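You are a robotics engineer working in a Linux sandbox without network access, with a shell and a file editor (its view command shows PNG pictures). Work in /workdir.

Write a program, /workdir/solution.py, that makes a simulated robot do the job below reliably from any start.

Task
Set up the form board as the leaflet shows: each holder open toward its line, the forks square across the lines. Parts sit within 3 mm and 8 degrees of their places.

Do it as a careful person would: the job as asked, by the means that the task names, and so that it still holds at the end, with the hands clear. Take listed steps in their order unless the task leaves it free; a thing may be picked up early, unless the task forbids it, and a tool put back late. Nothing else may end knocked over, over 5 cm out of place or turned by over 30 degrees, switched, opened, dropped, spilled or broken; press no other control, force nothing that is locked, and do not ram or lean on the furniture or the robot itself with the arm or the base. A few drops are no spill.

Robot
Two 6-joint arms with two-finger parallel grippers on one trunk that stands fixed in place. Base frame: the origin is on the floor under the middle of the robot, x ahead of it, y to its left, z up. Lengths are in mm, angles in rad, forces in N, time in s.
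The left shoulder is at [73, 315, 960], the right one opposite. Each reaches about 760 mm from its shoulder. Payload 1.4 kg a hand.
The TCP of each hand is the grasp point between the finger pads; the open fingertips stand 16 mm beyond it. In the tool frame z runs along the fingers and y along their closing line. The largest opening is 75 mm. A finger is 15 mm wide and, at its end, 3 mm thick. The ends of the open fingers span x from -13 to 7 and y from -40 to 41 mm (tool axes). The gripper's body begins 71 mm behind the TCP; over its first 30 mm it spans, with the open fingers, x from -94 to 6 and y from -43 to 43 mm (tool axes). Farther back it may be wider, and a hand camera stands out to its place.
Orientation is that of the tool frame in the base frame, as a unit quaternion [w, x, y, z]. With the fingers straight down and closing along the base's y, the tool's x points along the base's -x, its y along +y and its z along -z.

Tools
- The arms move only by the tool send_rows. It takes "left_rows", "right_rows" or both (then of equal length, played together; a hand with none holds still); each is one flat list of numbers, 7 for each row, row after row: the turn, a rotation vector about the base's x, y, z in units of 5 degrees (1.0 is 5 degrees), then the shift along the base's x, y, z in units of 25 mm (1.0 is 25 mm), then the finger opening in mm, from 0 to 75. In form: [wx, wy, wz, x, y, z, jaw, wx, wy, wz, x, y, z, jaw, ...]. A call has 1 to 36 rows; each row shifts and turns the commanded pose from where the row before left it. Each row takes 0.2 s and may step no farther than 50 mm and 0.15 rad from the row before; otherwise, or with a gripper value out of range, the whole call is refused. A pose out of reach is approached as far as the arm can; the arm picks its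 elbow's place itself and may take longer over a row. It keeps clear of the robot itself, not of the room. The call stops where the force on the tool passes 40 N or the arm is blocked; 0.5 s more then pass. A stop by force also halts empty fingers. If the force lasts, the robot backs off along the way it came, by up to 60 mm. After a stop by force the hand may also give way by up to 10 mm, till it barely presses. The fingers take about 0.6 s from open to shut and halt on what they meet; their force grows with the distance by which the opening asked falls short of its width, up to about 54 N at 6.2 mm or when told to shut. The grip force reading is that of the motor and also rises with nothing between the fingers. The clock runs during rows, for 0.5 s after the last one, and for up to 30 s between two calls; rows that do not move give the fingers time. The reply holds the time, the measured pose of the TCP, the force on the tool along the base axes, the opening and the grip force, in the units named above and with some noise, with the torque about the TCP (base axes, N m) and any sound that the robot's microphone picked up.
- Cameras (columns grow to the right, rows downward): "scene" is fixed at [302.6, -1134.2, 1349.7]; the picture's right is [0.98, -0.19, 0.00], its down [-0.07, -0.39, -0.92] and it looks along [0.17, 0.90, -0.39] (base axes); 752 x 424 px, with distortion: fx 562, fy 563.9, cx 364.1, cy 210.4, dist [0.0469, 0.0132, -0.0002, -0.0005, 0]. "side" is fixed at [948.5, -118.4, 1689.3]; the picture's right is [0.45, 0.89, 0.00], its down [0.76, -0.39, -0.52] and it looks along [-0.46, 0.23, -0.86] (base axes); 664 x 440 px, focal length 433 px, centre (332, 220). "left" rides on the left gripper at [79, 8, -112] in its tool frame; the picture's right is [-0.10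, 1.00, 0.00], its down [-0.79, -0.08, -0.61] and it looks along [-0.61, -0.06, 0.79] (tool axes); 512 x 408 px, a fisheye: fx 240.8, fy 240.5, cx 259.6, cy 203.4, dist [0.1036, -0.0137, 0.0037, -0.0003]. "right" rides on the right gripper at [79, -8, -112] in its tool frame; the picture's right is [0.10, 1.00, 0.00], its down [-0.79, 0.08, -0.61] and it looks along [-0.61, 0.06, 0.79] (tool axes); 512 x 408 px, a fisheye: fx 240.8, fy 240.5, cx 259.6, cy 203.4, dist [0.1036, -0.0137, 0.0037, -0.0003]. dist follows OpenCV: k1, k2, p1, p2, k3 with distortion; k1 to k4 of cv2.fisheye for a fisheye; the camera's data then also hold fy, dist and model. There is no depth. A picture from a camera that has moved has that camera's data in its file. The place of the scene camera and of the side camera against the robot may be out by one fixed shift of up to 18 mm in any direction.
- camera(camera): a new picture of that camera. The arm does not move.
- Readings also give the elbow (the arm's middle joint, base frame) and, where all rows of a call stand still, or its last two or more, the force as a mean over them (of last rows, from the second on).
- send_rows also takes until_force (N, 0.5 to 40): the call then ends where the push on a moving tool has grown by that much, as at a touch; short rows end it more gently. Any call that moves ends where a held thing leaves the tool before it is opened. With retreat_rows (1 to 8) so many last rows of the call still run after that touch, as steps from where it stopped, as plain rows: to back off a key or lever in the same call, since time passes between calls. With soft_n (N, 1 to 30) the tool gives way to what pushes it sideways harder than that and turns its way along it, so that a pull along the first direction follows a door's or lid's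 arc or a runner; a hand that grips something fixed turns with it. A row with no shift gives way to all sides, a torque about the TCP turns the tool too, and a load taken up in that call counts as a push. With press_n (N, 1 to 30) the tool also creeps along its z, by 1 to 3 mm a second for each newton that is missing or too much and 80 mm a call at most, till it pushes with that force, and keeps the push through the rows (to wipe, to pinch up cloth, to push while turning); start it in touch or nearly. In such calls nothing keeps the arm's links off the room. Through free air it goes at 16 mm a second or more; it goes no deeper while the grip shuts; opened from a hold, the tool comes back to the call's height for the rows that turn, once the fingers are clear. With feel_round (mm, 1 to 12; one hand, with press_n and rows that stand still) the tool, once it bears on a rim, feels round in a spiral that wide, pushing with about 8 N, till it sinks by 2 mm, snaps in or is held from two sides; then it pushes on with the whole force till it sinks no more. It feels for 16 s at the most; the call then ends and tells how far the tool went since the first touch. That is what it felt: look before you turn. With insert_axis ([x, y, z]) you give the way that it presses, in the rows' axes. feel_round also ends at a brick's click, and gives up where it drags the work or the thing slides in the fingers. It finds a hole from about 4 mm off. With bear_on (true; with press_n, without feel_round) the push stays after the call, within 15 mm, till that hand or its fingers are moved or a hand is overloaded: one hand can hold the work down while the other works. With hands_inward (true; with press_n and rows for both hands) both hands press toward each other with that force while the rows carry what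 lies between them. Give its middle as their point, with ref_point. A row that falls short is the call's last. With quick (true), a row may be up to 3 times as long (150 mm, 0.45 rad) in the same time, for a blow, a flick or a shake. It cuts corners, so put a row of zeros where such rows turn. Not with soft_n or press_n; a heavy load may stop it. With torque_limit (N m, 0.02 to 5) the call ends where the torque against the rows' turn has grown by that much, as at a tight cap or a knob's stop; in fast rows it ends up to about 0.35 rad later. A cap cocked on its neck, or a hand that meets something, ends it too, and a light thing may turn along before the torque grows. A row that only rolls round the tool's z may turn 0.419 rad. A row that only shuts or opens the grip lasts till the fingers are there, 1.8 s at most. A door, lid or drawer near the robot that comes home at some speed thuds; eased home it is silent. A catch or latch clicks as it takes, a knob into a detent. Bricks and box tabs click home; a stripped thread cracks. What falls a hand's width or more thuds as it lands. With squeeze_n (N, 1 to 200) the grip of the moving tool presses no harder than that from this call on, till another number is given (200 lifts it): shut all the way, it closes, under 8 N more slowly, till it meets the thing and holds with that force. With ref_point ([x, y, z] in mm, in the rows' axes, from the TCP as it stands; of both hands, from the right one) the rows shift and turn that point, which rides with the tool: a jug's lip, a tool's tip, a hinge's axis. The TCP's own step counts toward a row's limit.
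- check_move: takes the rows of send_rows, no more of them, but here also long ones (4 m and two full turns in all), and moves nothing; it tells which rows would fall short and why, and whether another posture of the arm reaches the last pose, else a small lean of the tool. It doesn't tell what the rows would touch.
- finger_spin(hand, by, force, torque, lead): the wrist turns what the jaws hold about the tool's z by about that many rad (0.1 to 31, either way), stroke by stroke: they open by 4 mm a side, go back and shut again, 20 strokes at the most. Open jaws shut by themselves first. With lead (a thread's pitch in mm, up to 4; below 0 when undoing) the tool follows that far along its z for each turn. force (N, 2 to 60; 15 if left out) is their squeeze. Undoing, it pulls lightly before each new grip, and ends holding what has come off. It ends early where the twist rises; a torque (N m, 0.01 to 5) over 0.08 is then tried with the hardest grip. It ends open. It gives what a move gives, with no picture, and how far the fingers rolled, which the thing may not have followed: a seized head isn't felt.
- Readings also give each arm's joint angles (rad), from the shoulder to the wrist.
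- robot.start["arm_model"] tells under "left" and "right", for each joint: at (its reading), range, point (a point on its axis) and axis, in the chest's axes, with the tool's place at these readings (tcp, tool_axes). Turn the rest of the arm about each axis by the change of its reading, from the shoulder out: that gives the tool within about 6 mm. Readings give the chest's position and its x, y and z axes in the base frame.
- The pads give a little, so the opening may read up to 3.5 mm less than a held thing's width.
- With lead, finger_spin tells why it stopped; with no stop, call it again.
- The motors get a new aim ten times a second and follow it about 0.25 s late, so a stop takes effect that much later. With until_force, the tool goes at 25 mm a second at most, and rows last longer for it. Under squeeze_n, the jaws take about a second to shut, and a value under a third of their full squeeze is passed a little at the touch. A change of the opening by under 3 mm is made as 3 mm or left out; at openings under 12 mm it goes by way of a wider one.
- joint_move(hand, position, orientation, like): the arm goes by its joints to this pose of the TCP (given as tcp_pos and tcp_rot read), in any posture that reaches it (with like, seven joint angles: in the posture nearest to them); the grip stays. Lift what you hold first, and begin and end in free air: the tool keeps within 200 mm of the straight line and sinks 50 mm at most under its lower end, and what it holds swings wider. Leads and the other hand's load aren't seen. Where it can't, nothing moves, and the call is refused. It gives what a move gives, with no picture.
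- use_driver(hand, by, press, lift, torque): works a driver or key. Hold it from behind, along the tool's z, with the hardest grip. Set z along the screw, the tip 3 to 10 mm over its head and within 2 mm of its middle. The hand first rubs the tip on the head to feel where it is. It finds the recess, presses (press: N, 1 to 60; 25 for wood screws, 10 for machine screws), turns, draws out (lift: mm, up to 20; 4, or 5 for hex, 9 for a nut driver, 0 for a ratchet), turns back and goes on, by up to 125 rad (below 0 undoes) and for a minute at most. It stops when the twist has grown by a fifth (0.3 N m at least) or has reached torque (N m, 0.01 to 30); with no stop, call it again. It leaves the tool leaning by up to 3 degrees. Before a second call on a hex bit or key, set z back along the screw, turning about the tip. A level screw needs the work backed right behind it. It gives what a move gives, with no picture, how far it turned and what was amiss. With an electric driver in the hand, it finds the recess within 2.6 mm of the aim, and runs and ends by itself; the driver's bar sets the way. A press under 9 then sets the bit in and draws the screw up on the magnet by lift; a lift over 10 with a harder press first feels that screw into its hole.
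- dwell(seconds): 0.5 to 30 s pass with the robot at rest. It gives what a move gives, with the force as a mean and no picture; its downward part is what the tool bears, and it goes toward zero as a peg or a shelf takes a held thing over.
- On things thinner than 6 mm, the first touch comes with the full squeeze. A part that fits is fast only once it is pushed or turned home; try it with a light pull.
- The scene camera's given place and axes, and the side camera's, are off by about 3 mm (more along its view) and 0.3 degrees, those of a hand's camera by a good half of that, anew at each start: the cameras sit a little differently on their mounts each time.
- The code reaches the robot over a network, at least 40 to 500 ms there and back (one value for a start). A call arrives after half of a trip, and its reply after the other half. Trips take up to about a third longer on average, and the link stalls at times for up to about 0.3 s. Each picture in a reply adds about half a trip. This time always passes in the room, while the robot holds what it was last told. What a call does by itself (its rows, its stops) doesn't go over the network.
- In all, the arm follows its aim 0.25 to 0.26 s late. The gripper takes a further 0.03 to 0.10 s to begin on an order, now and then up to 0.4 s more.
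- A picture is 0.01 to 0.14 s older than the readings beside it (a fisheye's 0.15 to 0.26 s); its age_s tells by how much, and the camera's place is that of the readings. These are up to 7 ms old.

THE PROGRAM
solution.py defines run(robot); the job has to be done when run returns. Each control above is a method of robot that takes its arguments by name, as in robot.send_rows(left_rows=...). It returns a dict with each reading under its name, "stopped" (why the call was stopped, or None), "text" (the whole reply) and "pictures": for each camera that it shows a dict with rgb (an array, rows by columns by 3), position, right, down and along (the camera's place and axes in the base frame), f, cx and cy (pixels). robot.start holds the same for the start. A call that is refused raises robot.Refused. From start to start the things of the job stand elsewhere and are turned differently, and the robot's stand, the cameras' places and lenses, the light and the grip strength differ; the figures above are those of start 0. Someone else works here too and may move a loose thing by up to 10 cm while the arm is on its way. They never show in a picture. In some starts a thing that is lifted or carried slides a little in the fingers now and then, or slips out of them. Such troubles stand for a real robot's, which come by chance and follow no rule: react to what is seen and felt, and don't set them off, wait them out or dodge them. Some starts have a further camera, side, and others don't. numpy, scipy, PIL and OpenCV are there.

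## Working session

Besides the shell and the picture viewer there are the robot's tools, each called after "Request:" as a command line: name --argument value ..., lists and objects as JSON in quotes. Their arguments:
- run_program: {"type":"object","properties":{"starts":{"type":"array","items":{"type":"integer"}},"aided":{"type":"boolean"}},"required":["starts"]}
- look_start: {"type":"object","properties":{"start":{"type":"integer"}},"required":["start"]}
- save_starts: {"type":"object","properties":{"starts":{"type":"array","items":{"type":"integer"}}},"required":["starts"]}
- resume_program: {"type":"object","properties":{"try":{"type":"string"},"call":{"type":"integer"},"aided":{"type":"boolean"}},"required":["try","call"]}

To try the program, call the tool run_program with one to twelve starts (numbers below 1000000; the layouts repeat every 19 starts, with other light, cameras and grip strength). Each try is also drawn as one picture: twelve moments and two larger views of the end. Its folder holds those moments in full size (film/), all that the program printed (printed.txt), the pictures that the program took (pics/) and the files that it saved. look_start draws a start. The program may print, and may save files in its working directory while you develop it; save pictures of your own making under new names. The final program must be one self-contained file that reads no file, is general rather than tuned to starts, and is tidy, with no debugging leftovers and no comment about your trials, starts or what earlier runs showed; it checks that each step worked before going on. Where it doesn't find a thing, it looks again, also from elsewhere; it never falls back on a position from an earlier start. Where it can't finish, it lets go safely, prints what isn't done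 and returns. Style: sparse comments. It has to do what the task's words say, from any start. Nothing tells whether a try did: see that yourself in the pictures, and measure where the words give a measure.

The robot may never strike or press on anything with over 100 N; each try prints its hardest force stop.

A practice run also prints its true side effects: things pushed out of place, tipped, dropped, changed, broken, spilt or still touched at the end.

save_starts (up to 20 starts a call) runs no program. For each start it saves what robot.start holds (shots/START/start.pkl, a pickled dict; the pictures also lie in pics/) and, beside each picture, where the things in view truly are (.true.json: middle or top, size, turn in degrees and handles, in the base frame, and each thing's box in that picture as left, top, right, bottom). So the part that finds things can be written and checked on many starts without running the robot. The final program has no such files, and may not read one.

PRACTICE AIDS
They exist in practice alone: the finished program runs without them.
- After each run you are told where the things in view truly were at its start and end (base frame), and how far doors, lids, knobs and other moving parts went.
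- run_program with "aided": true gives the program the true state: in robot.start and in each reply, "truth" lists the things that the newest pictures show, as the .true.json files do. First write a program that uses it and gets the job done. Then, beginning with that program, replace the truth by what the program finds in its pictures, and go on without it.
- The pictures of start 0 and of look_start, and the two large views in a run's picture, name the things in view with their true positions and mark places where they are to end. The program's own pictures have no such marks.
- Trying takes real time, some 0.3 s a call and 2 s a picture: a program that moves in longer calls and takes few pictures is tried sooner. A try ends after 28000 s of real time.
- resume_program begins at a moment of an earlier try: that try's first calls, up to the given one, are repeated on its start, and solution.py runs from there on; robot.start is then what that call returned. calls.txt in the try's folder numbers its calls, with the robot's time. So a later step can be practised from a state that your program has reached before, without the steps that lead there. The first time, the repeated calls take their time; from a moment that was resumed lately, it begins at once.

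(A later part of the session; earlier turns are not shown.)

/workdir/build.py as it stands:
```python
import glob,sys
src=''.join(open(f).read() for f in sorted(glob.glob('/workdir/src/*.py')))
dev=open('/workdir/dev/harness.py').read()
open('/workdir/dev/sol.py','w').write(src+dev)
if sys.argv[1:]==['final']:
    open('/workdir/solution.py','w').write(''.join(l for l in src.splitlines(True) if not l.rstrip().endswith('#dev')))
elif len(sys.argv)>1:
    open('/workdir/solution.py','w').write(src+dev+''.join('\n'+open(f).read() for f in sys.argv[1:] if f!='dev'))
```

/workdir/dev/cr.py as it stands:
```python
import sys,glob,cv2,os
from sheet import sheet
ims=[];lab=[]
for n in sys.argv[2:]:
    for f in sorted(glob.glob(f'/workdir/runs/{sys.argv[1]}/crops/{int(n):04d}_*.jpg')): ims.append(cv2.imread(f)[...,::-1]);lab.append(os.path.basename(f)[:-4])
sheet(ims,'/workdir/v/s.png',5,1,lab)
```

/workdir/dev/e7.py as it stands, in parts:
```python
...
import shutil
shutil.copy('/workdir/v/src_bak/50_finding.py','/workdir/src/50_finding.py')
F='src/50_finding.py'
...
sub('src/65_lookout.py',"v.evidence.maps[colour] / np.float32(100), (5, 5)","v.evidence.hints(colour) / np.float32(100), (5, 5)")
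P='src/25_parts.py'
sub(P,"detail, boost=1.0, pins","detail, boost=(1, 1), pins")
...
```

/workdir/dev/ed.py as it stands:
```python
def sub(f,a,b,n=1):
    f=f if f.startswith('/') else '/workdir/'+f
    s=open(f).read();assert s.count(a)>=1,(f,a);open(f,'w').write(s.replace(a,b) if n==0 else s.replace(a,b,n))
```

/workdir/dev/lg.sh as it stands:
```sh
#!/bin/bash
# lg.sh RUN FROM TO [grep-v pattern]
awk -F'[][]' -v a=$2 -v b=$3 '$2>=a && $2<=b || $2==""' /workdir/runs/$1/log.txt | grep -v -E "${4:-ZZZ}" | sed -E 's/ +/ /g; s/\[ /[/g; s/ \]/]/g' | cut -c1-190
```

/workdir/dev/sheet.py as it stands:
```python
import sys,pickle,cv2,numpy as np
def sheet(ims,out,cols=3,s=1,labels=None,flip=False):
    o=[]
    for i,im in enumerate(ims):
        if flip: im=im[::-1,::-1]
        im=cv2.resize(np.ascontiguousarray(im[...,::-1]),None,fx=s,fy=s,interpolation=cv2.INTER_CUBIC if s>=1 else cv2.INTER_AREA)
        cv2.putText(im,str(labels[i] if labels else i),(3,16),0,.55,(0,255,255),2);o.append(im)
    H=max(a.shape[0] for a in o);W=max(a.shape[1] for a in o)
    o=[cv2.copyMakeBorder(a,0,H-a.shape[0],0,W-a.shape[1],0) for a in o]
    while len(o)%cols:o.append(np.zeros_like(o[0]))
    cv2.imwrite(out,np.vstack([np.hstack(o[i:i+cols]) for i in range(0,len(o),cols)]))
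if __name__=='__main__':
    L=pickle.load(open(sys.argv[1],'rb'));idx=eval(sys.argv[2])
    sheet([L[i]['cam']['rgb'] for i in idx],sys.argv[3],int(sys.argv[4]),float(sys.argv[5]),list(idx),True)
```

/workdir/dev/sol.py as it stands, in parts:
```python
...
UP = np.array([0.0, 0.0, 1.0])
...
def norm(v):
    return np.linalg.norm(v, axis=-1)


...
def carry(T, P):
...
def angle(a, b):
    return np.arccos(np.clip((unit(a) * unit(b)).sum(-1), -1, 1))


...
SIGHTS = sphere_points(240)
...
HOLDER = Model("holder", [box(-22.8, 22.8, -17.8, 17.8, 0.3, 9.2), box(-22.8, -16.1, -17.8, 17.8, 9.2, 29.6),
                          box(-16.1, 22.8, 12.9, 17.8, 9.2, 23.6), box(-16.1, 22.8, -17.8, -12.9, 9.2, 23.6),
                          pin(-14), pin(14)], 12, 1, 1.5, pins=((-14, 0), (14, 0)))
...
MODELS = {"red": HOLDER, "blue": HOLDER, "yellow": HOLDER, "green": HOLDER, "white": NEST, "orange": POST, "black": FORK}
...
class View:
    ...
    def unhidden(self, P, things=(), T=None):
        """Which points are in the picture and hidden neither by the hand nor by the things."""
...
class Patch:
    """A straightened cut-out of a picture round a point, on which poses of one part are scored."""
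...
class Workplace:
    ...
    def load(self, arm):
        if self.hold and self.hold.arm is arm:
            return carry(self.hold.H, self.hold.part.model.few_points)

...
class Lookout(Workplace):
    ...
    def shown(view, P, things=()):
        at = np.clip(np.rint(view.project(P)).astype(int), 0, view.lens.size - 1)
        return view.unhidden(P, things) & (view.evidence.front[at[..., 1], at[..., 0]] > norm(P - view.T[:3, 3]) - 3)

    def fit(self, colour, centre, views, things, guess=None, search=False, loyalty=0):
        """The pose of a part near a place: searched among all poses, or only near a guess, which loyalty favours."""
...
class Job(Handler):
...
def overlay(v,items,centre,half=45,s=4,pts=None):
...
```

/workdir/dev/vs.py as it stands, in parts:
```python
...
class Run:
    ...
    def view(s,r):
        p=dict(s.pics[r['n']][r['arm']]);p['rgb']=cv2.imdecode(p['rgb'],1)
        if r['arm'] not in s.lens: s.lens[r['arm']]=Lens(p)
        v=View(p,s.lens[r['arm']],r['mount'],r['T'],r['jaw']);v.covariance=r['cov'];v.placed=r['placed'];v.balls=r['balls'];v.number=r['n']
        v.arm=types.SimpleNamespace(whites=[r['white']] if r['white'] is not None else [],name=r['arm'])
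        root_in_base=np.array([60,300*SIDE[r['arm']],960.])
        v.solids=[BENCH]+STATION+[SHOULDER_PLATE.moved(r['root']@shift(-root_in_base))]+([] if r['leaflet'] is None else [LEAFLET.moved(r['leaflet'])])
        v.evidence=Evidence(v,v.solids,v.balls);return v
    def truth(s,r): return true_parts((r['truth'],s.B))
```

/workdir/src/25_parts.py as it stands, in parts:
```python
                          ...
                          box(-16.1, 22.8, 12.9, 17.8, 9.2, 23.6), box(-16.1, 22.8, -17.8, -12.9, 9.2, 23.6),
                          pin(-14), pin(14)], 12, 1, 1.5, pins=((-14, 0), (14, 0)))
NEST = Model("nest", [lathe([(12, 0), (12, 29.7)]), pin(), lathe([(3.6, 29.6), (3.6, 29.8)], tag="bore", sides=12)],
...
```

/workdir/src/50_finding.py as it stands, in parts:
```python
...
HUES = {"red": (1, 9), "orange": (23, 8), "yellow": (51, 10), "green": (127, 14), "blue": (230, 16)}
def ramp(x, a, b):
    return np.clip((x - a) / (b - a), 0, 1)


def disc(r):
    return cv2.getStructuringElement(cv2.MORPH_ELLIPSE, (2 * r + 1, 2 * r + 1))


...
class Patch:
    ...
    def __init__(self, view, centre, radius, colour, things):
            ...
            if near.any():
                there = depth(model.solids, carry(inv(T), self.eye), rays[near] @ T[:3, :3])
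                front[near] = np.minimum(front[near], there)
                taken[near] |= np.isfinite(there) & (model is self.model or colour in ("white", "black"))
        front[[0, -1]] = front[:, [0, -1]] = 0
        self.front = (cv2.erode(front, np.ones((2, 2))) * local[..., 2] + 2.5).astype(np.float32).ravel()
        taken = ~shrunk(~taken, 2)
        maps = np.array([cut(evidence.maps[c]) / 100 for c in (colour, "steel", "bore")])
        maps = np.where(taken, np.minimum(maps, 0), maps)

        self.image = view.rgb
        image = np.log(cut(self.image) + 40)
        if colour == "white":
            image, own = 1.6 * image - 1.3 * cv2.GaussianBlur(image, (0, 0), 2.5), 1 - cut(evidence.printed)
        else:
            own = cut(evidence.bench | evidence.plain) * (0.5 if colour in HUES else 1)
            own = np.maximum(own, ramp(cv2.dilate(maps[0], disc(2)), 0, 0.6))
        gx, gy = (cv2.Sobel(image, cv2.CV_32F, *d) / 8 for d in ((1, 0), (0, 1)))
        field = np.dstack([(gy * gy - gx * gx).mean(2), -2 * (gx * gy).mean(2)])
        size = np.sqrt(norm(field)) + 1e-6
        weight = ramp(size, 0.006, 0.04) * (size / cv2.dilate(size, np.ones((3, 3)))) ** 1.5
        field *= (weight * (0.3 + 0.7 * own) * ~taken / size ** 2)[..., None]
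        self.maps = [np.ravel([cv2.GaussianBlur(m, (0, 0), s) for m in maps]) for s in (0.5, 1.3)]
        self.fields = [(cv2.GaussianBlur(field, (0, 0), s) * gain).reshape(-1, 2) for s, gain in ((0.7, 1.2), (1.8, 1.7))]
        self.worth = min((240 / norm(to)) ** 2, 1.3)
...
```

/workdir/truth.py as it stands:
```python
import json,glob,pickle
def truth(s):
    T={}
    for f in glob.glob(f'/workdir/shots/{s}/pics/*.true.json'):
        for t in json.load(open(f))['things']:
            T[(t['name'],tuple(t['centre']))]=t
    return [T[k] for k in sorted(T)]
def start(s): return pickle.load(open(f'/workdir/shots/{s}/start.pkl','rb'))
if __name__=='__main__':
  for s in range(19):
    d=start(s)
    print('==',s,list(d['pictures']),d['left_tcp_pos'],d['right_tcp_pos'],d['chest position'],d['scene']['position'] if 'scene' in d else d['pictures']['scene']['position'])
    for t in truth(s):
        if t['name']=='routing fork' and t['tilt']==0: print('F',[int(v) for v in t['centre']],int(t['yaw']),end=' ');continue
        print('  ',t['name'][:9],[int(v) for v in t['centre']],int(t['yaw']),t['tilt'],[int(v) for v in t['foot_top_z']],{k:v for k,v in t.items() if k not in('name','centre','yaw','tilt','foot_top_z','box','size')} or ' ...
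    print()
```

```bash
cd /workdir/dev && ./lg.sh 013_start53 395 560 "over|down|pushed|at grasp" | cut -c1-175 | head -70; python3 cr.py 013_start53 $(seq 395 470)
```

```text
[398] gripped 26.0 of 29.6
[399] hold gripped w 26.0 stay [0.1 0. 0.2] alt [0.2 -0.2 1.2] gain 0.12 of 0.72 err [-1.2 0. 1.5] tilt 0/2 dyaw 1.1
[399] review white [53.5 321.56 16.16] [0.01 -0.07 0.74 0.25] [0.17 0.17 -0.03 0.04] [12.19 0.48]
[402] hold carried w 26.0 SLID [-9.7 -3.7 11.7] alt [-9.7 -3.7 11.7] gain 0.13 of 1.18 err [-0.3 -5.9 -8.5] tilt 9/2 dyaw 1.7
[408] hold missed w 26.0 stay [0.1 0.2 -0.1] alt [0.1 0.5 -0.6] gain -0.03 of 1.03 err [0.2 -4.6 -8.9] tilt 1/9 dyaw 0.7
[408] review white [-90.29 -148.29 14.39] [-0.08 -0.03 0.91 0.33] [0.1 0.04 0.02 0.04] [3.42 1.5]
[411] review black [-75. 35. 8.] [-0.93 -0.12 0.97 0.74] [1.26 1.06 0.26 0.25] [25.24 1.72]
[411] review white [-90.29 -148.29 14.39] [-0.07 0.01 0.91 0.33] [0.18 0.16 0. 0.08] [9.39 1.46]
[411] released black [-78.6 9.1 9.7] tilt 97 yaw 145.7 [1.3 1.06 0.29 0.25] err [-0.6 1.6 0.6] tilt 97/90 dyaw -26.3 
[414] review white [-0.41 21.75 14.08] [0.01 0.01 0.77 0.26] [0.14 0.1 -0.01 0.05] [5.74 1.45]
[414] review black [34.98 -154.91 8.54] [0.24 0.2 1. 0.73] [0.74 0.47 0.33 0.25] [0.39 0.02]
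[416] review green [80.1 -200.15 10.94] [0.11 0.24 0.97 0.98] [0.31 0.08 0.24 0.09] [1.38 0.]
[416] review white [-90.29 -148.29 14.39] [0.05 0.14 1. 0.33] [0.2 0.08 0.17 0.06] [1.43 0.]
[416] review white [-0.41 21.75 14.08] [0.01 0.1 0.86 0.26] [0.16 0.13 0.09 0.] [10.72 2.98]
[416] inspected black [-79. 7.2 7.1] tilt 90 yaw 143.9 [1.3 1.08 0.3 0.25] err [-1.2 -0.4 0.2] tilt 90/90 dyaw -28.1 
[416] === black [-79 7 7] tilt 90 right cost 8.1 tool tilt 57 grasp at [0. 0. 57.] dir [-0. -0.4 -0.9] y [-1. 0. 0.] DIRECT [0. -75. 0.] t 966 cpu 157
[418] before pick black [-78.9 6.9 7.] tilt 89 yaw 144.8 [1.11 0.91 0.32 0.25] err [-0.9 -0.8 0.4] tilt 89/90 dyaw -27.2 
[420] gripped 0.0 of 29.6
[423] released black [-80.8 4.3 7.1] tilt 91 yaw 136.1 [1.03 0.76 0.31 0.25] err [-0.6 -3.9 -0.1] tilt 91/90 dyaw -17.9 
[427] review white [-0.41 21.75 14.08] [0.04 0.1 0.99 0.26] [0.22 0.18 0.06 0.03] [8.61 2.83]
[427] inspected black [-79.9 6.2 7.5] tilt 82 yaw 130.6 [1.32 1.06 0.33 0.25] err [-0.6 -0.8 2.7] tilt 82/90 dyaw -23.4 
[427] === black [-79 6 7] tilt 82 right cost 6.7 tool tilt 52 grasp at [0. 0. 57.] dir [-0. -0.5 -0.9] y [-1. 0. 0.] DIRECT [0. -75. 0.] t 995 cpu 165
[429] before pick black [-80. 6. 7.8] tilt 80 yaw 130.7 [1.14 0.91 0.33 0.25] err [-0.6 -1. 3.5] tilt 80/90 dyaw -23.3 
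[432] gripped 0.0 of 29.6
[435] review black [-79.99 6.01 7.82] [0.4 0.16 1. 1.14] [1.02 0.61 0.44 0.25] [8.18 0.17]
[435] released black [-86.7 1.4 7.2] tilt 91 yaw 133.8 [1.01 0.71 0.35 0.25] err [-2. -2.4 -0.1] tilt 91/90 dyaw -22.2 
[437] review white [-0.41 21.75 14.08] [-0.01 0.08 0.69 0.26] [0.2 0.21 -0.07 0.07] [21.1 1.6]
[439] review white [-90.29 -148.29 14.39] [0. 0.1 1. 0.33] [0.17 0.09 0.08 0.01] [14.15 0.36]
[439] inspected black [-85.7 2.5 8.2] tilt 91 yaw 128.6 [1.43 1.14 0.35 0.25] err [-1.8 -0.2 1.] tilt 91/90 dyaw -27.4 
[439] === black [75 308 7] tilt 0 right cost 9.6 tool tilt 68 grasp at [0. 0. 57.] dir [0. 0.9 -0.4] y [-1. 0. 0.] DIRECT [0. -75. 0.] t 1024 cpu 173
[441] review white [53.5 321.56 16.16] [-0.45 -0.1 0.83 0.25] [-0. 0.04 -0.08 0.12] [15.89 2.77]
[441] before pick black [75.4 308. 9.1] tilt 0 yaw 179.3 [1.03 0.84 0.37 0.25] err [0.4 -0. 1.7] tilt 0/0 dyaw -0.7 
[445] gripped 26.0 of 29.6
[446] hold gripped w 26.0 stay [-0.6 0.2 0.2] alt [-4.6 -0.4 3.7] gain 0.02 of 0.65 noreg err [-1.2 0.1 1.3] tilt 1/1 dyaw -0.6
[449] hold carried w 26.0 stay [-0.1 0.3 0.1] alt [-1.5 0.6 1.6] gain 0.02 of -0.12 noreg err [-1. 0.2 1.1] tilt 0/1 dyaw -0.5
[454] review white [-0.41 21.75 14.08] [0.06 -0.03 0.62 0.26] [0.14 0.09 0.01 0.11] [1.54 0.]
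[454] released black [0.3 -75. 8.9] tilt 0 yaw 3.0 [0.81 0.72 0.14 0.25] err [0.3 0. 1.5] tilt 0/0 dyaw 3.0 SITS
[454] === black [-85 2 8] tilt 91 right cost 11.1 tool tilt 40 grasp at [0. 0. 57.] dir [-0. -0.6 -0.8] y [-1. 0. 0.] DIRECT [-90. -105. 0.] t 1060 cpu 180
[456] review white [-0.41 21.75 14.08] [0.03 -0.05 0.6 0.26] [0.12 0.14 -0.01 0.02] [5.22 1.47]
[456] before pick black [-85.2 2.8 7.] tilt 92 yaw 128.2 [1.19 0.92 0.32 0.25] err [-1.4 0.2 -0.4] tilt 92/90 dyaw -27.8 
[458] gripped 0.0 of 29.6
[461] review black [-85.22 2.84 7.01] [0.12 0.03 1. 1.19] [1.02 0.73 0.42 0.25] [6.5 0.11]
[461] released black [-90. 7.2 7.7] tilt 86 yaw 126.8 [1.04 0.74 0.4 0.25] err [-1.5 -3.1 1.9] tilt 86/90 dyaw -0.2 
[465] inspected black [-89.4 8.3 6.7] tilt 93 yaw 121.6 [1.24 1.12 0.37 0.25] err [-1.6 -0.9 -1.] tilt 93/90 dyaw -5.4 
[465] === black [-89 8 6] tilt 93 right cost 12.9 tool tilt 41 grasp at [0. 0. 57.] dir [-0. -0.6 -0.8] y [-1. 0. 0.] RELAY [-75. 35. 0.] t 1089 cpu 191
[467] review white [-0.41 21.75 14.08] [0.07 -0.03 0.83 0.26] [0.18 0.18 -0.02 0.07] [4.99 1.45]
[467] before pick black [-89.3 8.1 6.8] tilt 91 yaw 122.1 [1.14 0.94 0.38 0.25] err [-1.5 -1.2 -0.4] tilt 91/90 dyaw -4.9 
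[469] gripped 0.0 of 29.6
[472] review white [-0.41 21.75 14.08] [0.02 -0.07 0.71 0.26] [0.14 0.36 -0.12 0.11] [16.49 1.32]
[472] released black [-89.3 8.1 7.2] tilt 88 yaw 116.2 [0.99 0.63 0.31 0.25] err [-0.2 -3.8 0.6] tilt 88/90 dyaw 11.2 
[476] review white [-0.41 21.75 14.08] [0.05 0.1 0.99 0.26] [0.2 0.19 -0. 0.07] [14.58 1.75]
[476] inspected black [-89.5 10.4 6.9] tilt 86 yaw 103.9 [1.42 1.36 0.4 0.25] err [-1.5 1.6 1.] tilt 86/90 dyaw -1.1 
[476] === NO STEP black [([-89, 10, 6], 2)]
[478] review white [-90.29 -148.29 14.39] [0.05 0.12 0.92 0.33] [0.22 0.16 0.07 0.] [18.83 2.11]
[480] review black [-89.46 10.38 6.91] [0.16 0.12 0.72 1.42] [0.55 0.32 0.31 0.18] [2.88 0.17]
[480] inspected black [-90. 10. 7.5] tilt 90 yaw 106.0 [1.24 0.94 0.4 0.25] err [-1.9 0.7 0.5] tilt 90/90 dyaw 1.0 
[480] === black [-89 9 7] tilt 90 right cost 11.9 tool tilt 22 grasp at [0. 0. 57.] dir [-0. -0.8 -0.6] y [-1. 0. 0.] RELAY [-75. 35. 0.] t 1125 cpu 203
[482] before pick black [-89.7 9.9 7.1] tilt 91 yaw 106.7 [1.14 0.9 0.39 0.25] err [-1.6 0.4 -0.1] tilt 91/90 dyaw 1.7 
[486] gripped 0.0 of 29.6
[489] released black [-90.3 9. 7.5] tilt 94 yaw 104.2 [1.08 0.78 0.35 0.25] err [-2.4 -1.7 -0.5] tilt 94/90 dyaw 5.2 
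[493] inspected black [-89.1 10.9 7.1] tilt 94 yaw 100.0 [1.35 1.09 0.33 0.25] err [-1.4 1.1 -1.] tilt 94/90 dyaw 1.0 
[493] === black [-89 10 7] tilt 94 left cost 11.9 tool tilt 25 grasp at [0. 0. 57.] dir [0. 0.8 -0.6] y [-1. 0. 0.] RELAY [-75. 35. 0.] t 1151 cpu 211
[496] review white [-90.29 -148.29 14.39] [0.05 0.09 0.98 0.33] [0.17 0.15 0.03 0.04] [14.51 2.19]
[496] before pick black [-88.8 11. 7.1] tilt 96 yaw 100.3 [1.26 1.02 0.32 0.25] err [-1.1 1.3 -1.4] tilt 96/90 dyaw 1.3 
[500] gripped 26.0 of 29.6
[501] hold gripped w 26.0 stay [-0.2 0.5 0.] alt [-6.9 -0.4 1.3] gain -0.04 of 0.96 err [-0.1 0.2 -2.] tilt 96/90 dyaw -60.2
[502] no way to the place [inf]
[502] replanned [-75. 35. 0.] 5.6322968944040195
[504] hold carried w 26.0 stay [-0. -0.1 -0.] alt [-0.5 -0.3 0.3] gain 0.00 of 0.07 err [2.1 -1.8 0.2] tilt 1/5 dyaw -5.8
[504] review black [66.59 70.08 8.34] [-0.26 -0.12 0.78 0.74] [-0.01 -0.13 -0.18 0.07] [2.65 1.47]
```

View /workdir/v/s.png

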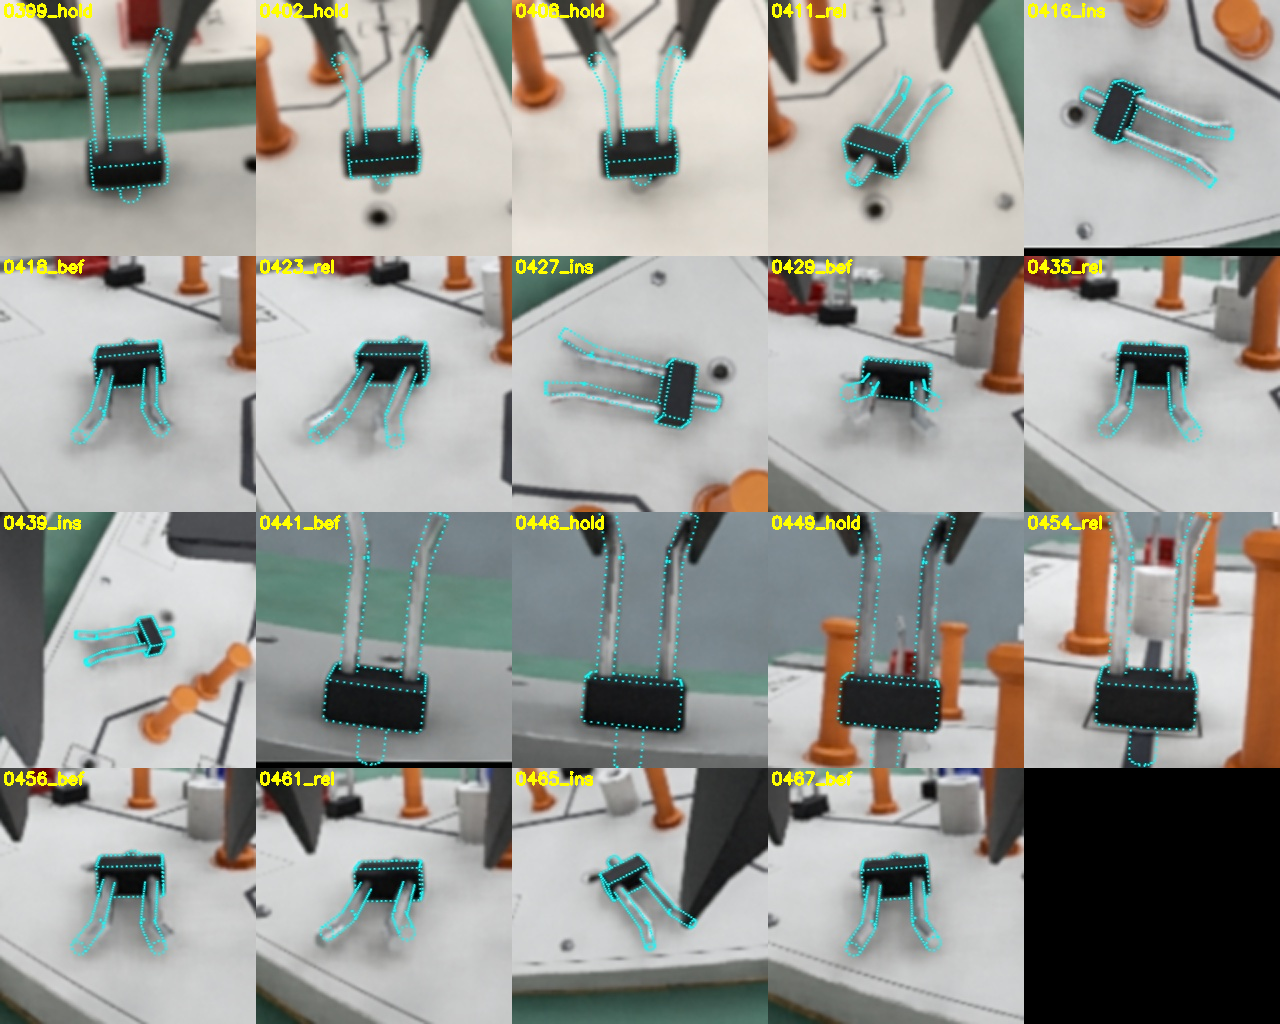

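```bash
cd /workdir/dev && grep -n "yellow" ../runs/013_start30/log.txt | cut -c1-170 | head -20; cat > y1.py <<'E'
from vs import *
from sheet import sheet
R=Run('013_start30');ims=[];lab=[]
for r in R.recs:
    Y=[T for c,T,_ in r['parts'] if c=='yellow']
    if Y and norm(carry(Y[0],HOLDER.centre)-r['T'][:3,3])<260:
        v=R.view(r)
        if v.unhidden(carry(Y[0],HOLDER.centre)[None]).all(): ims.append(overlay(v,[(HOLDER,Y[0])],carry(Y[0],HOLDER.centre),50,3));lab.append('%d %s'%(r['n'],r['T'][:3,3].astype(int)));T=Y[0]
print(T,r['leaflet']);sheet(ims[:10],'/workdir/v/s.png',5,1,lab[:10])
from truth import truth
print([t for t in truth(30) if 'conn' in t['name'] or 'leaf' in t['name']])
E
PYTHONPATH=.. python3 y1.py
```

```text
4:[34]     yellow [206.4 -60.8  -3.5] tilt 86 yaw 86.0 [0.76 0.61 0.24 0.05]
17:[39] inspected yellow [204.5 -60.   -2.3] tilt 88 yaw 82.1 [0.91 0.67 0.33 0.01] err [-0.6 -0.4 -0.4] tilt 88/90 dyaw -0.9 
67:[130] === NO STEP yellow [([204, -59, -2], 0)]
68:[134] inspected yellow [203.7 -61.1  -1.1] tilt 82 yaw -95.0 [0.92 0.66 0.35 0.02] err [ 6.9 -2.5  0.3] tilt 82/90 dyaw -178.0 
69:[134] === NO STEP yellow [([203, -61, -1], 0)]
70:[138] inspected yellow [203.6 -59.9  -0.7] tilt 82 yaw 85.6 [0.91 0.65 0.27 0.02] err [ 6.7 -1.2  0.7] tilt 82/90 dyaw 2.6 
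264:[394]     yellow [203.6 -59.9  -0.7] tilt 82 yaw 85.6 [0.91 0.65 0.27 0.02]
277:[394] === NO STEP yellow [([203, -59, 0], 0)]
280:[398] inspected yellow [203.1 -61.4  -0.6] tilt 82 yaw -96.0 [0.95 0.69 0.35 0.02] err [ 6.2 -2.9  0.9] tilt 82/90 dyaw -179.0 
281:[398] === NO STEP yellow [([203, -61, 0], 0)]
283:[402] inspected yellow [204.  -60.2  -1.9] tilt 88 yaw 82.6 [0.97 0.71 0.34 0.04] err [-1.1 -0.7 -0. ] tilt 88/90 dyaw -0.4 
303:[411]     yellow [204.  -60.2  -1.9] tilt 88 yaw 82.6 [0.97 0.71 0.34 0.04]
316:[411] === NO STEP yellow [([204, -60, -1], 0)]
318:[416] inspected yellow [204.1 -60.4  -1.8] tilt 88 yaw 83.1 [1.02 0.76 0.35 0.08] err [-1.  -0.9  0.1] tilt 88/90 dyaw 0.1 
319:[416] === NO STEP yellow [([204, -60, -1], 0)]
321:[420] inspected yellow [204.1 -60.9  -1.4] tilt 83 yaw -99.3 [0.91 0.69 0.31 0.  ] err [ 7.2 -2.6  0. ] tilt 83/90 dyaw 177.7 
342:[429]     yellow [204.1 -60.9  -1.4] tilt 83 yaw -99.3 [0.91 0.69 0.31 0.  ]Traceback (most recent call last):
  File "/workdir/dev/y1.py", line 1, in <module>
    from vs import *
  File "/workdir/dev/vs.py", line 2, in <module>
    from sol import *
  File "/workdir/dev/sol.py", line 11, in <module>
    import cv2
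ModuleNotFoundError: No module named 'cv2'
```

View /workdir/v/s.png

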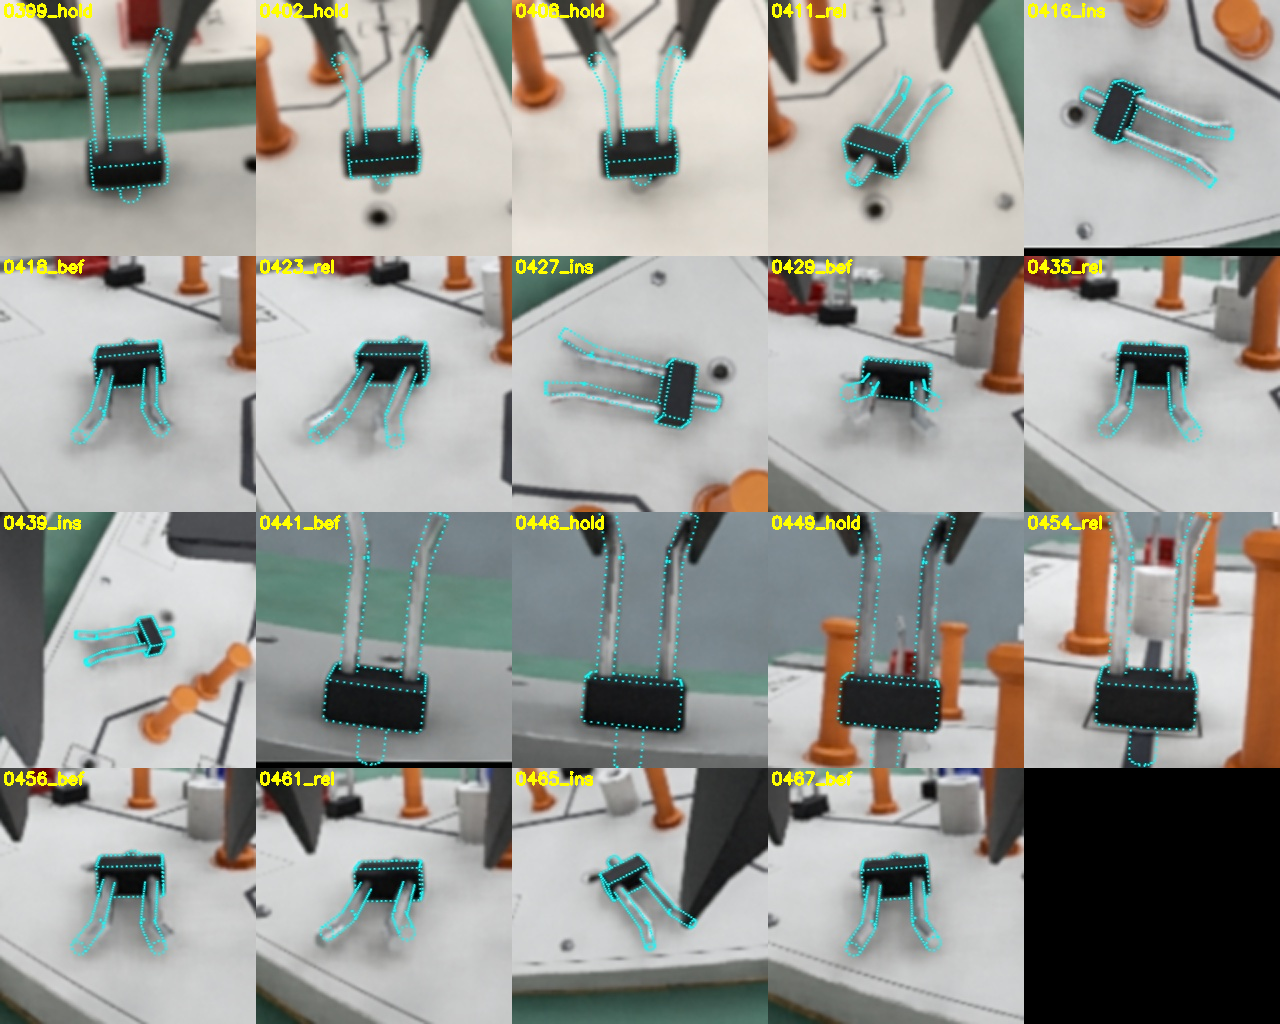

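```bash
cd /workdir/dev && sed -i 's/^from truth import truth/import sys;sys.path.insert(0,"..");from truth import truth/' y1.py && python3 y1.py | cut -c1-900
```

```text
[[  0.08  -0.14  -0.99 215.42]
 [  1.     0.04   0.07 -60.73]
 [  0.03  -0.99   0.14  -2.4 ]
 [  0.     0.     0.     1.  ]] [[  1.    -0.03   0.   233.34]
 [  0.03   1.     0.    28.66]
 [  0.     0.     1.     0.  ]
 [  0.     0.     0.     1.  ]]
[{'name': 'connector holder', 'centre': [377.0, -222.0, 758.0], 'size': [46.0, 36.0, 44.0], 'yaw': -36.0, 'tilt': 42, 'foot_top_z': [730.0, 786.0], 'box': [-1, 209, 15, 232]}, {'name': 'connector holder', 'centre': [381.0, -306.0, 762.0], 'size': [46.0, 36.0, 44.0], 'yaw': 53.0, 'tilt': 0, 'foot_top_z': [740.0, 784.0], 'box': [-17, 214, 1, 235]}, {'name': 'connector holder', 'centre': [510.0, -317.0, 763.0], 'size': [46.0, 36.0, 44.0], 'yaw': -23.0, 'tilt': 26, 'foot_top_z': [733.0, 793.0], 'box': [7, 245, 24, 266]}, {'name': 'connector holder', 'centre': [761.0, -109.0, 758.0], 'size': [46.0, 36.0, 44.0], 'yaw': -97.0, 'tilt': 90, 'foot_top_z': [740.0, 776.0], 'box': [90, 294, 110, 310]}]
```

View /workdir/v/s.png

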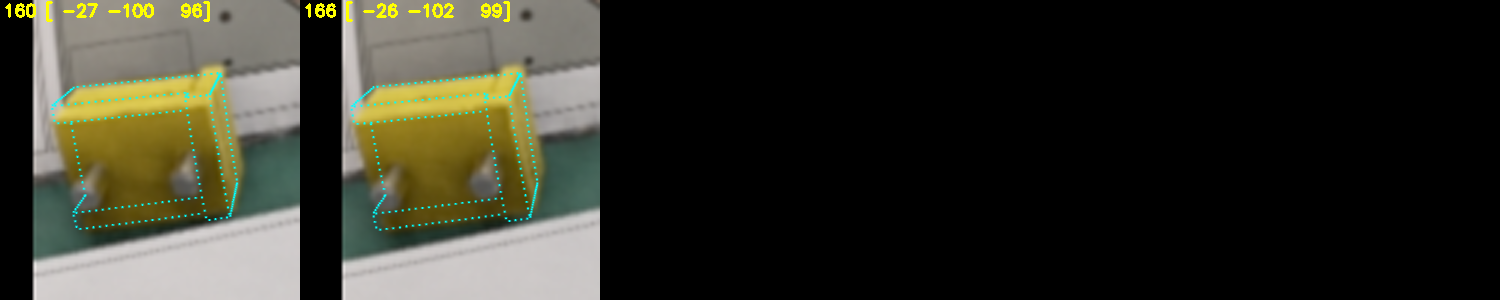

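```bash
cd /workdir/dev && cat > h6.py <<'E'
# single-view global search for holders (or other kinds) against the truth
from vs import *
import sys,os,collections
kind=sys.argv[1];M={m.kind:m for m in MODELS.values()}[kind];F=f'cases_{kind}.pkl'
if not os.path.exists(F):
    out=[];RUNS={};cnt=collections.Counter()
    for d in ['013_start33','013_start46','013_start41','013_start53','013_start50','013_start30']:
        R=Run(d)
        for r in R.recs:
            if r['hold'] or not r['truth'] or not r['placed'] or not r['parts']: continue
            for m,ct,t in R.truth(r):
                if m is not M or norm(ct-r['T'][:3,3])>310: continue
                c=[c for c,T,_ in r['parts'] if MODELS[c] is M and norm(carry(T,M.middle)-ct)<15]
                key=(d,tuple((ct/12).round()));seated=t['tilt']<3 and ct[2]>5 and abs(ct[1])<240 and abs(ct[0])<150
                if not c or cnt[key]>=(1 if seated else 5): continue
                v=R.view(r);things=[(k,T) for k,T,_ in r['parts'] if not(k==c[0] and norm(carry(T,M.middle)-ct)<15)]
                if Lookout.shown(v,ct+12*SIGHTS[::10]+(0,0,8),[(MODELS[k],T) for k,T in things]).mean()<.85: continue
                cnt[key]+=1;out.append((d,r,c[0],ct,t,things))
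        R.recs=None;R.start=None;R.pics={c[1]['n']:R.pics[c[1]['n']] for c in out if c[0]==d};R.lens={};RUNS[d]=R
    pickle.dump((out,RUNS),open(F,'wb'))
out,RUNS=pickle.load(open(F,'rb'))
if len(sys.argv)>2: M.detail=float(sys.argv[2])
if len(sys.argv)>3: M.boost=(1,float(sys.argv[3]))
w=Job.__new__(Job);w.random=np.random.default_rng(0);res=[];rng=np.random.default_rng(1)
for d,r,c,ct,t,things in out:
    v=RUNS[d].view(r);w.solids=v.solids;things=[(MODELS[k],T) for k,T in things]
    f=w.fit(c,ct+rng.normal(size=3)*3,[v],things);e=norm(carry(f.T,M.middle)-ct);dt=abs(np.degrees(angle(f.T[:3,2],UP))-t['tilt'])
    dy=abs((np.degrees(np.arctan2(f.T[1,0],f.T[0,0]))-t['yaw'])%360-180) if M is HOLDER and abs(f.T[2,0])<.8 else 0
    res.append((e<6 and dt<12 and dy<15,f.value,f.lead,ct[0]>190 and abs(ct[1])<100))
o=np.array(res,float);ok=o[:,0]>0;print(sys.argv[1:],len(o),'right',ok.mean().round(2),'value',np.percentile(o[ok,1],[5,50]),'lead',np.percentile(o[ok,2],[10,25,50]),'wrong leads',np.sort(o[~ok,2])[::-1][:8],'far one',o[o[:,3]>0][:,[0,2]].tolist() and np.round(o[o[:,3]>0][:,[0,2]],2).tolist())
E
export OMP_NUM_THREADS=1 OPENBLAS_NUM_THREADS=1; time python3 h6.py holder; (python3 h6.py holder 3.5 > a.txt & python3 h6.py holder 3.5 1.6 > b.txt; wait; cat a.txt b.txt)
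```

```text
['holder'] 81 right 0.89 value [0.81 1.11] lead [0.07 0.11 0.19] wrong leads [0.17 0.15 0.05 0.02 0.02 0.02 0.01 0.01] far one [[1.0, 0.0], [1.0, 0.08], [0.0, 0.05]]
['holder', '3.5'] 81 right 0.94 value [0.71 1.01] lead [0.03 0.08 0.17] wrong leads [0.2  0.13 0.09 0.07 0.04] far one [[0.0, 0.04], [1.0, 0.06], [1.0, 0.03]]
['holder', '3.5', '1.6'] 81 right 0.99 value [0.82 1.16] lead [0.08 0.14 0.25] wrong leads [0.04] far one [[1.0, 0.01], [1.0, 0.1], [0.0, 0.04]]
real	1m49.852s
user	1m45.348s
sys	0m1.026s
```

```bash
cd /workdir/dev && cat >> h6.py <<'E'
if os.environ.get('V'):
    from sheet import sheet
    ims=[];lab=[]
    for (d,r,c,ct,t,things),x in zip(out,res):
        if not x[3]: continue
        v=RUNS[d].view(r);w.solids=v.solids;f=w.fit(c,ct,[v],[]);p=Patch(v,ct,M.reach+10,c,[]);s=2*p.half+1;mp=p.maps[0].reshape(3,s,s)
        a=overlay(v,[(M,f.T)],ct,32,4);ims+=[overlay(v,[],ct,32,4),a,cv2.resize(np.dstack([np.clip(norm(p.fields[0]).reshape(s,s)*255,0,255),(mp[0]+1)*127,(mp[1]+1)*127]).astype(np.uint8),a.shape[:2])[::-1,::-1]];lab+=[str(r['n']),'%.2f'%f.lead,'']
    sheet(ims,'/workdir/v/s.png',6,1,lab)
E
export OMP_NUM_THREADS=1 OPENBLAS_NUM_THREADS=1; (V=1 python3 h6.py holder 3.5 2.2 > a.txt & python3 h6.py holder 2.5 2.2 > b.txt; wait; cat a.txt b.txt)
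```

```text
['holder', '3.5', '2.2'] 81 right 0.96 value [0.98 1.32] lead [0.09 0.18 0.25] wrong leads [0.25 0.02 0.01] far one [[0.0, 0.01], [1.0, 0.14], [0.0, 0.02]]
['holder', '2.5', '2.2'] 81 right 0.98 value [1.01 1.38] lead [0.08 0.17 0.25] wrong leads [0.25 0.11] far one [[1.0, 0.04], [1.0, 0.17], [1.0, 0.05]]
```

View /workdir/v/s.png

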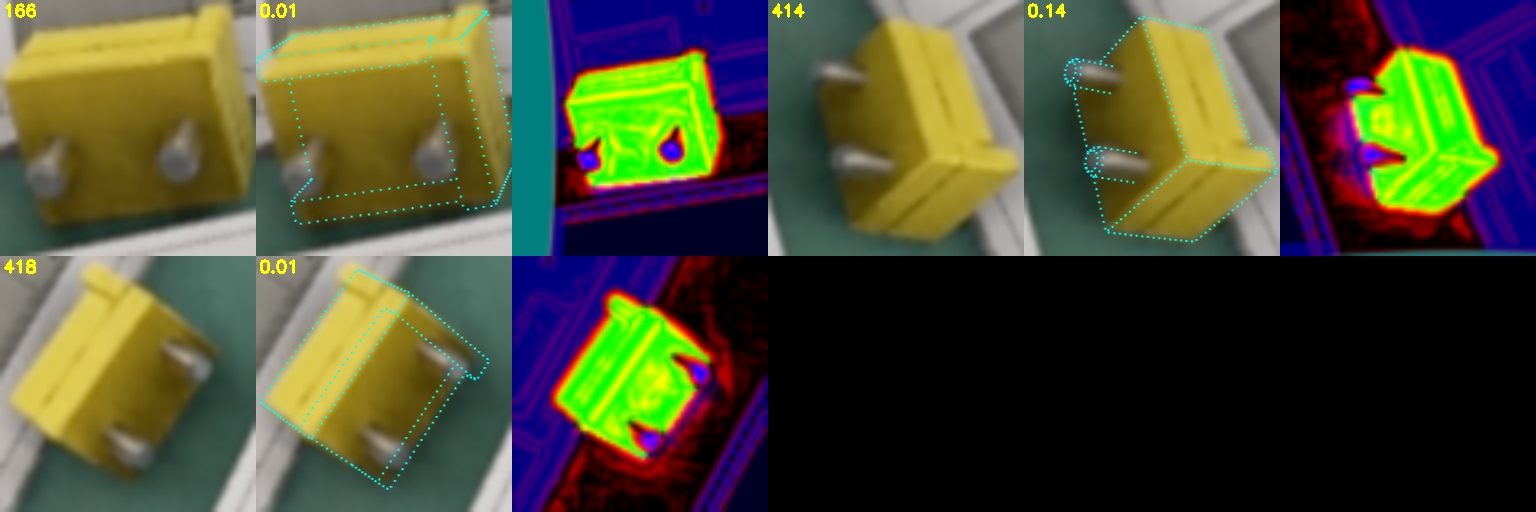

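```bash
cd /workdir/dev && cat > e8.py <<'E'
from ed import sub
F='src/50_finding.py'
sub(F,'''        maps = np.where(taken, np.minimum(maps, 0), maps)
''','''        maps = np.where(taken, np.minimum(maps, 0), maps)
        beside_colour = ramp(cv2.dilate(maps[0], disc(2)), 0, 0.6)
        if colour in HUES:
            # the steel mirrors the part's colour
            maps[1] = np.maximum(maps[1], beside_colour * (0.9 - 0.5 * maps[0]) - 1)
''')
sub(F,"own = np.maximum(own, ramp(cv2.dilate(maps[0], disc(2)), 0, 0.6))","own = np.maximum(own, beside_colour)")
sub(F,"0.9 - 0.5 * maps[0]","1.1 - 0.5 * maps[0]")
sub('src/25_parts.py',"12, 1, 1.5, pins=","12, 1, 2.5, (0.9, 1.7), pins=")
E
python3 e8.py; cd ..; python3 build.py; cd dev; export OMP_NUM_THREADS=1 OPENBLAS_NUM_THREADS=1; (python3 h6.py holder > a.txt & (python3 h6.py post; python3 h6.py post 1.5 1.7 ) > b.txt; wait; cat a.txt b.txt)
```

```text
['holder'] 81 right 0.99 value [0.83 1.17] lead [0.08 0.15 0.25] wrong leads [0.02] far one [[1.0, 0.04], [1.0, 0.15], [0.0, 0.02]]
['post'] 94 right 0.95 value [0.66 0.98] lead [0.15 0.25 0.25] wrong leads [0.1  0.1  0.07 0.07 0.01] far one []
['post', '1.5', '1.7'] 94 right 0.93 value [0.79 1.14] lead [0.17 0.25 0.25] wrong leads [0.25 0.25 0.25 0.25 0.11 0.08 0.05] far one []
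```

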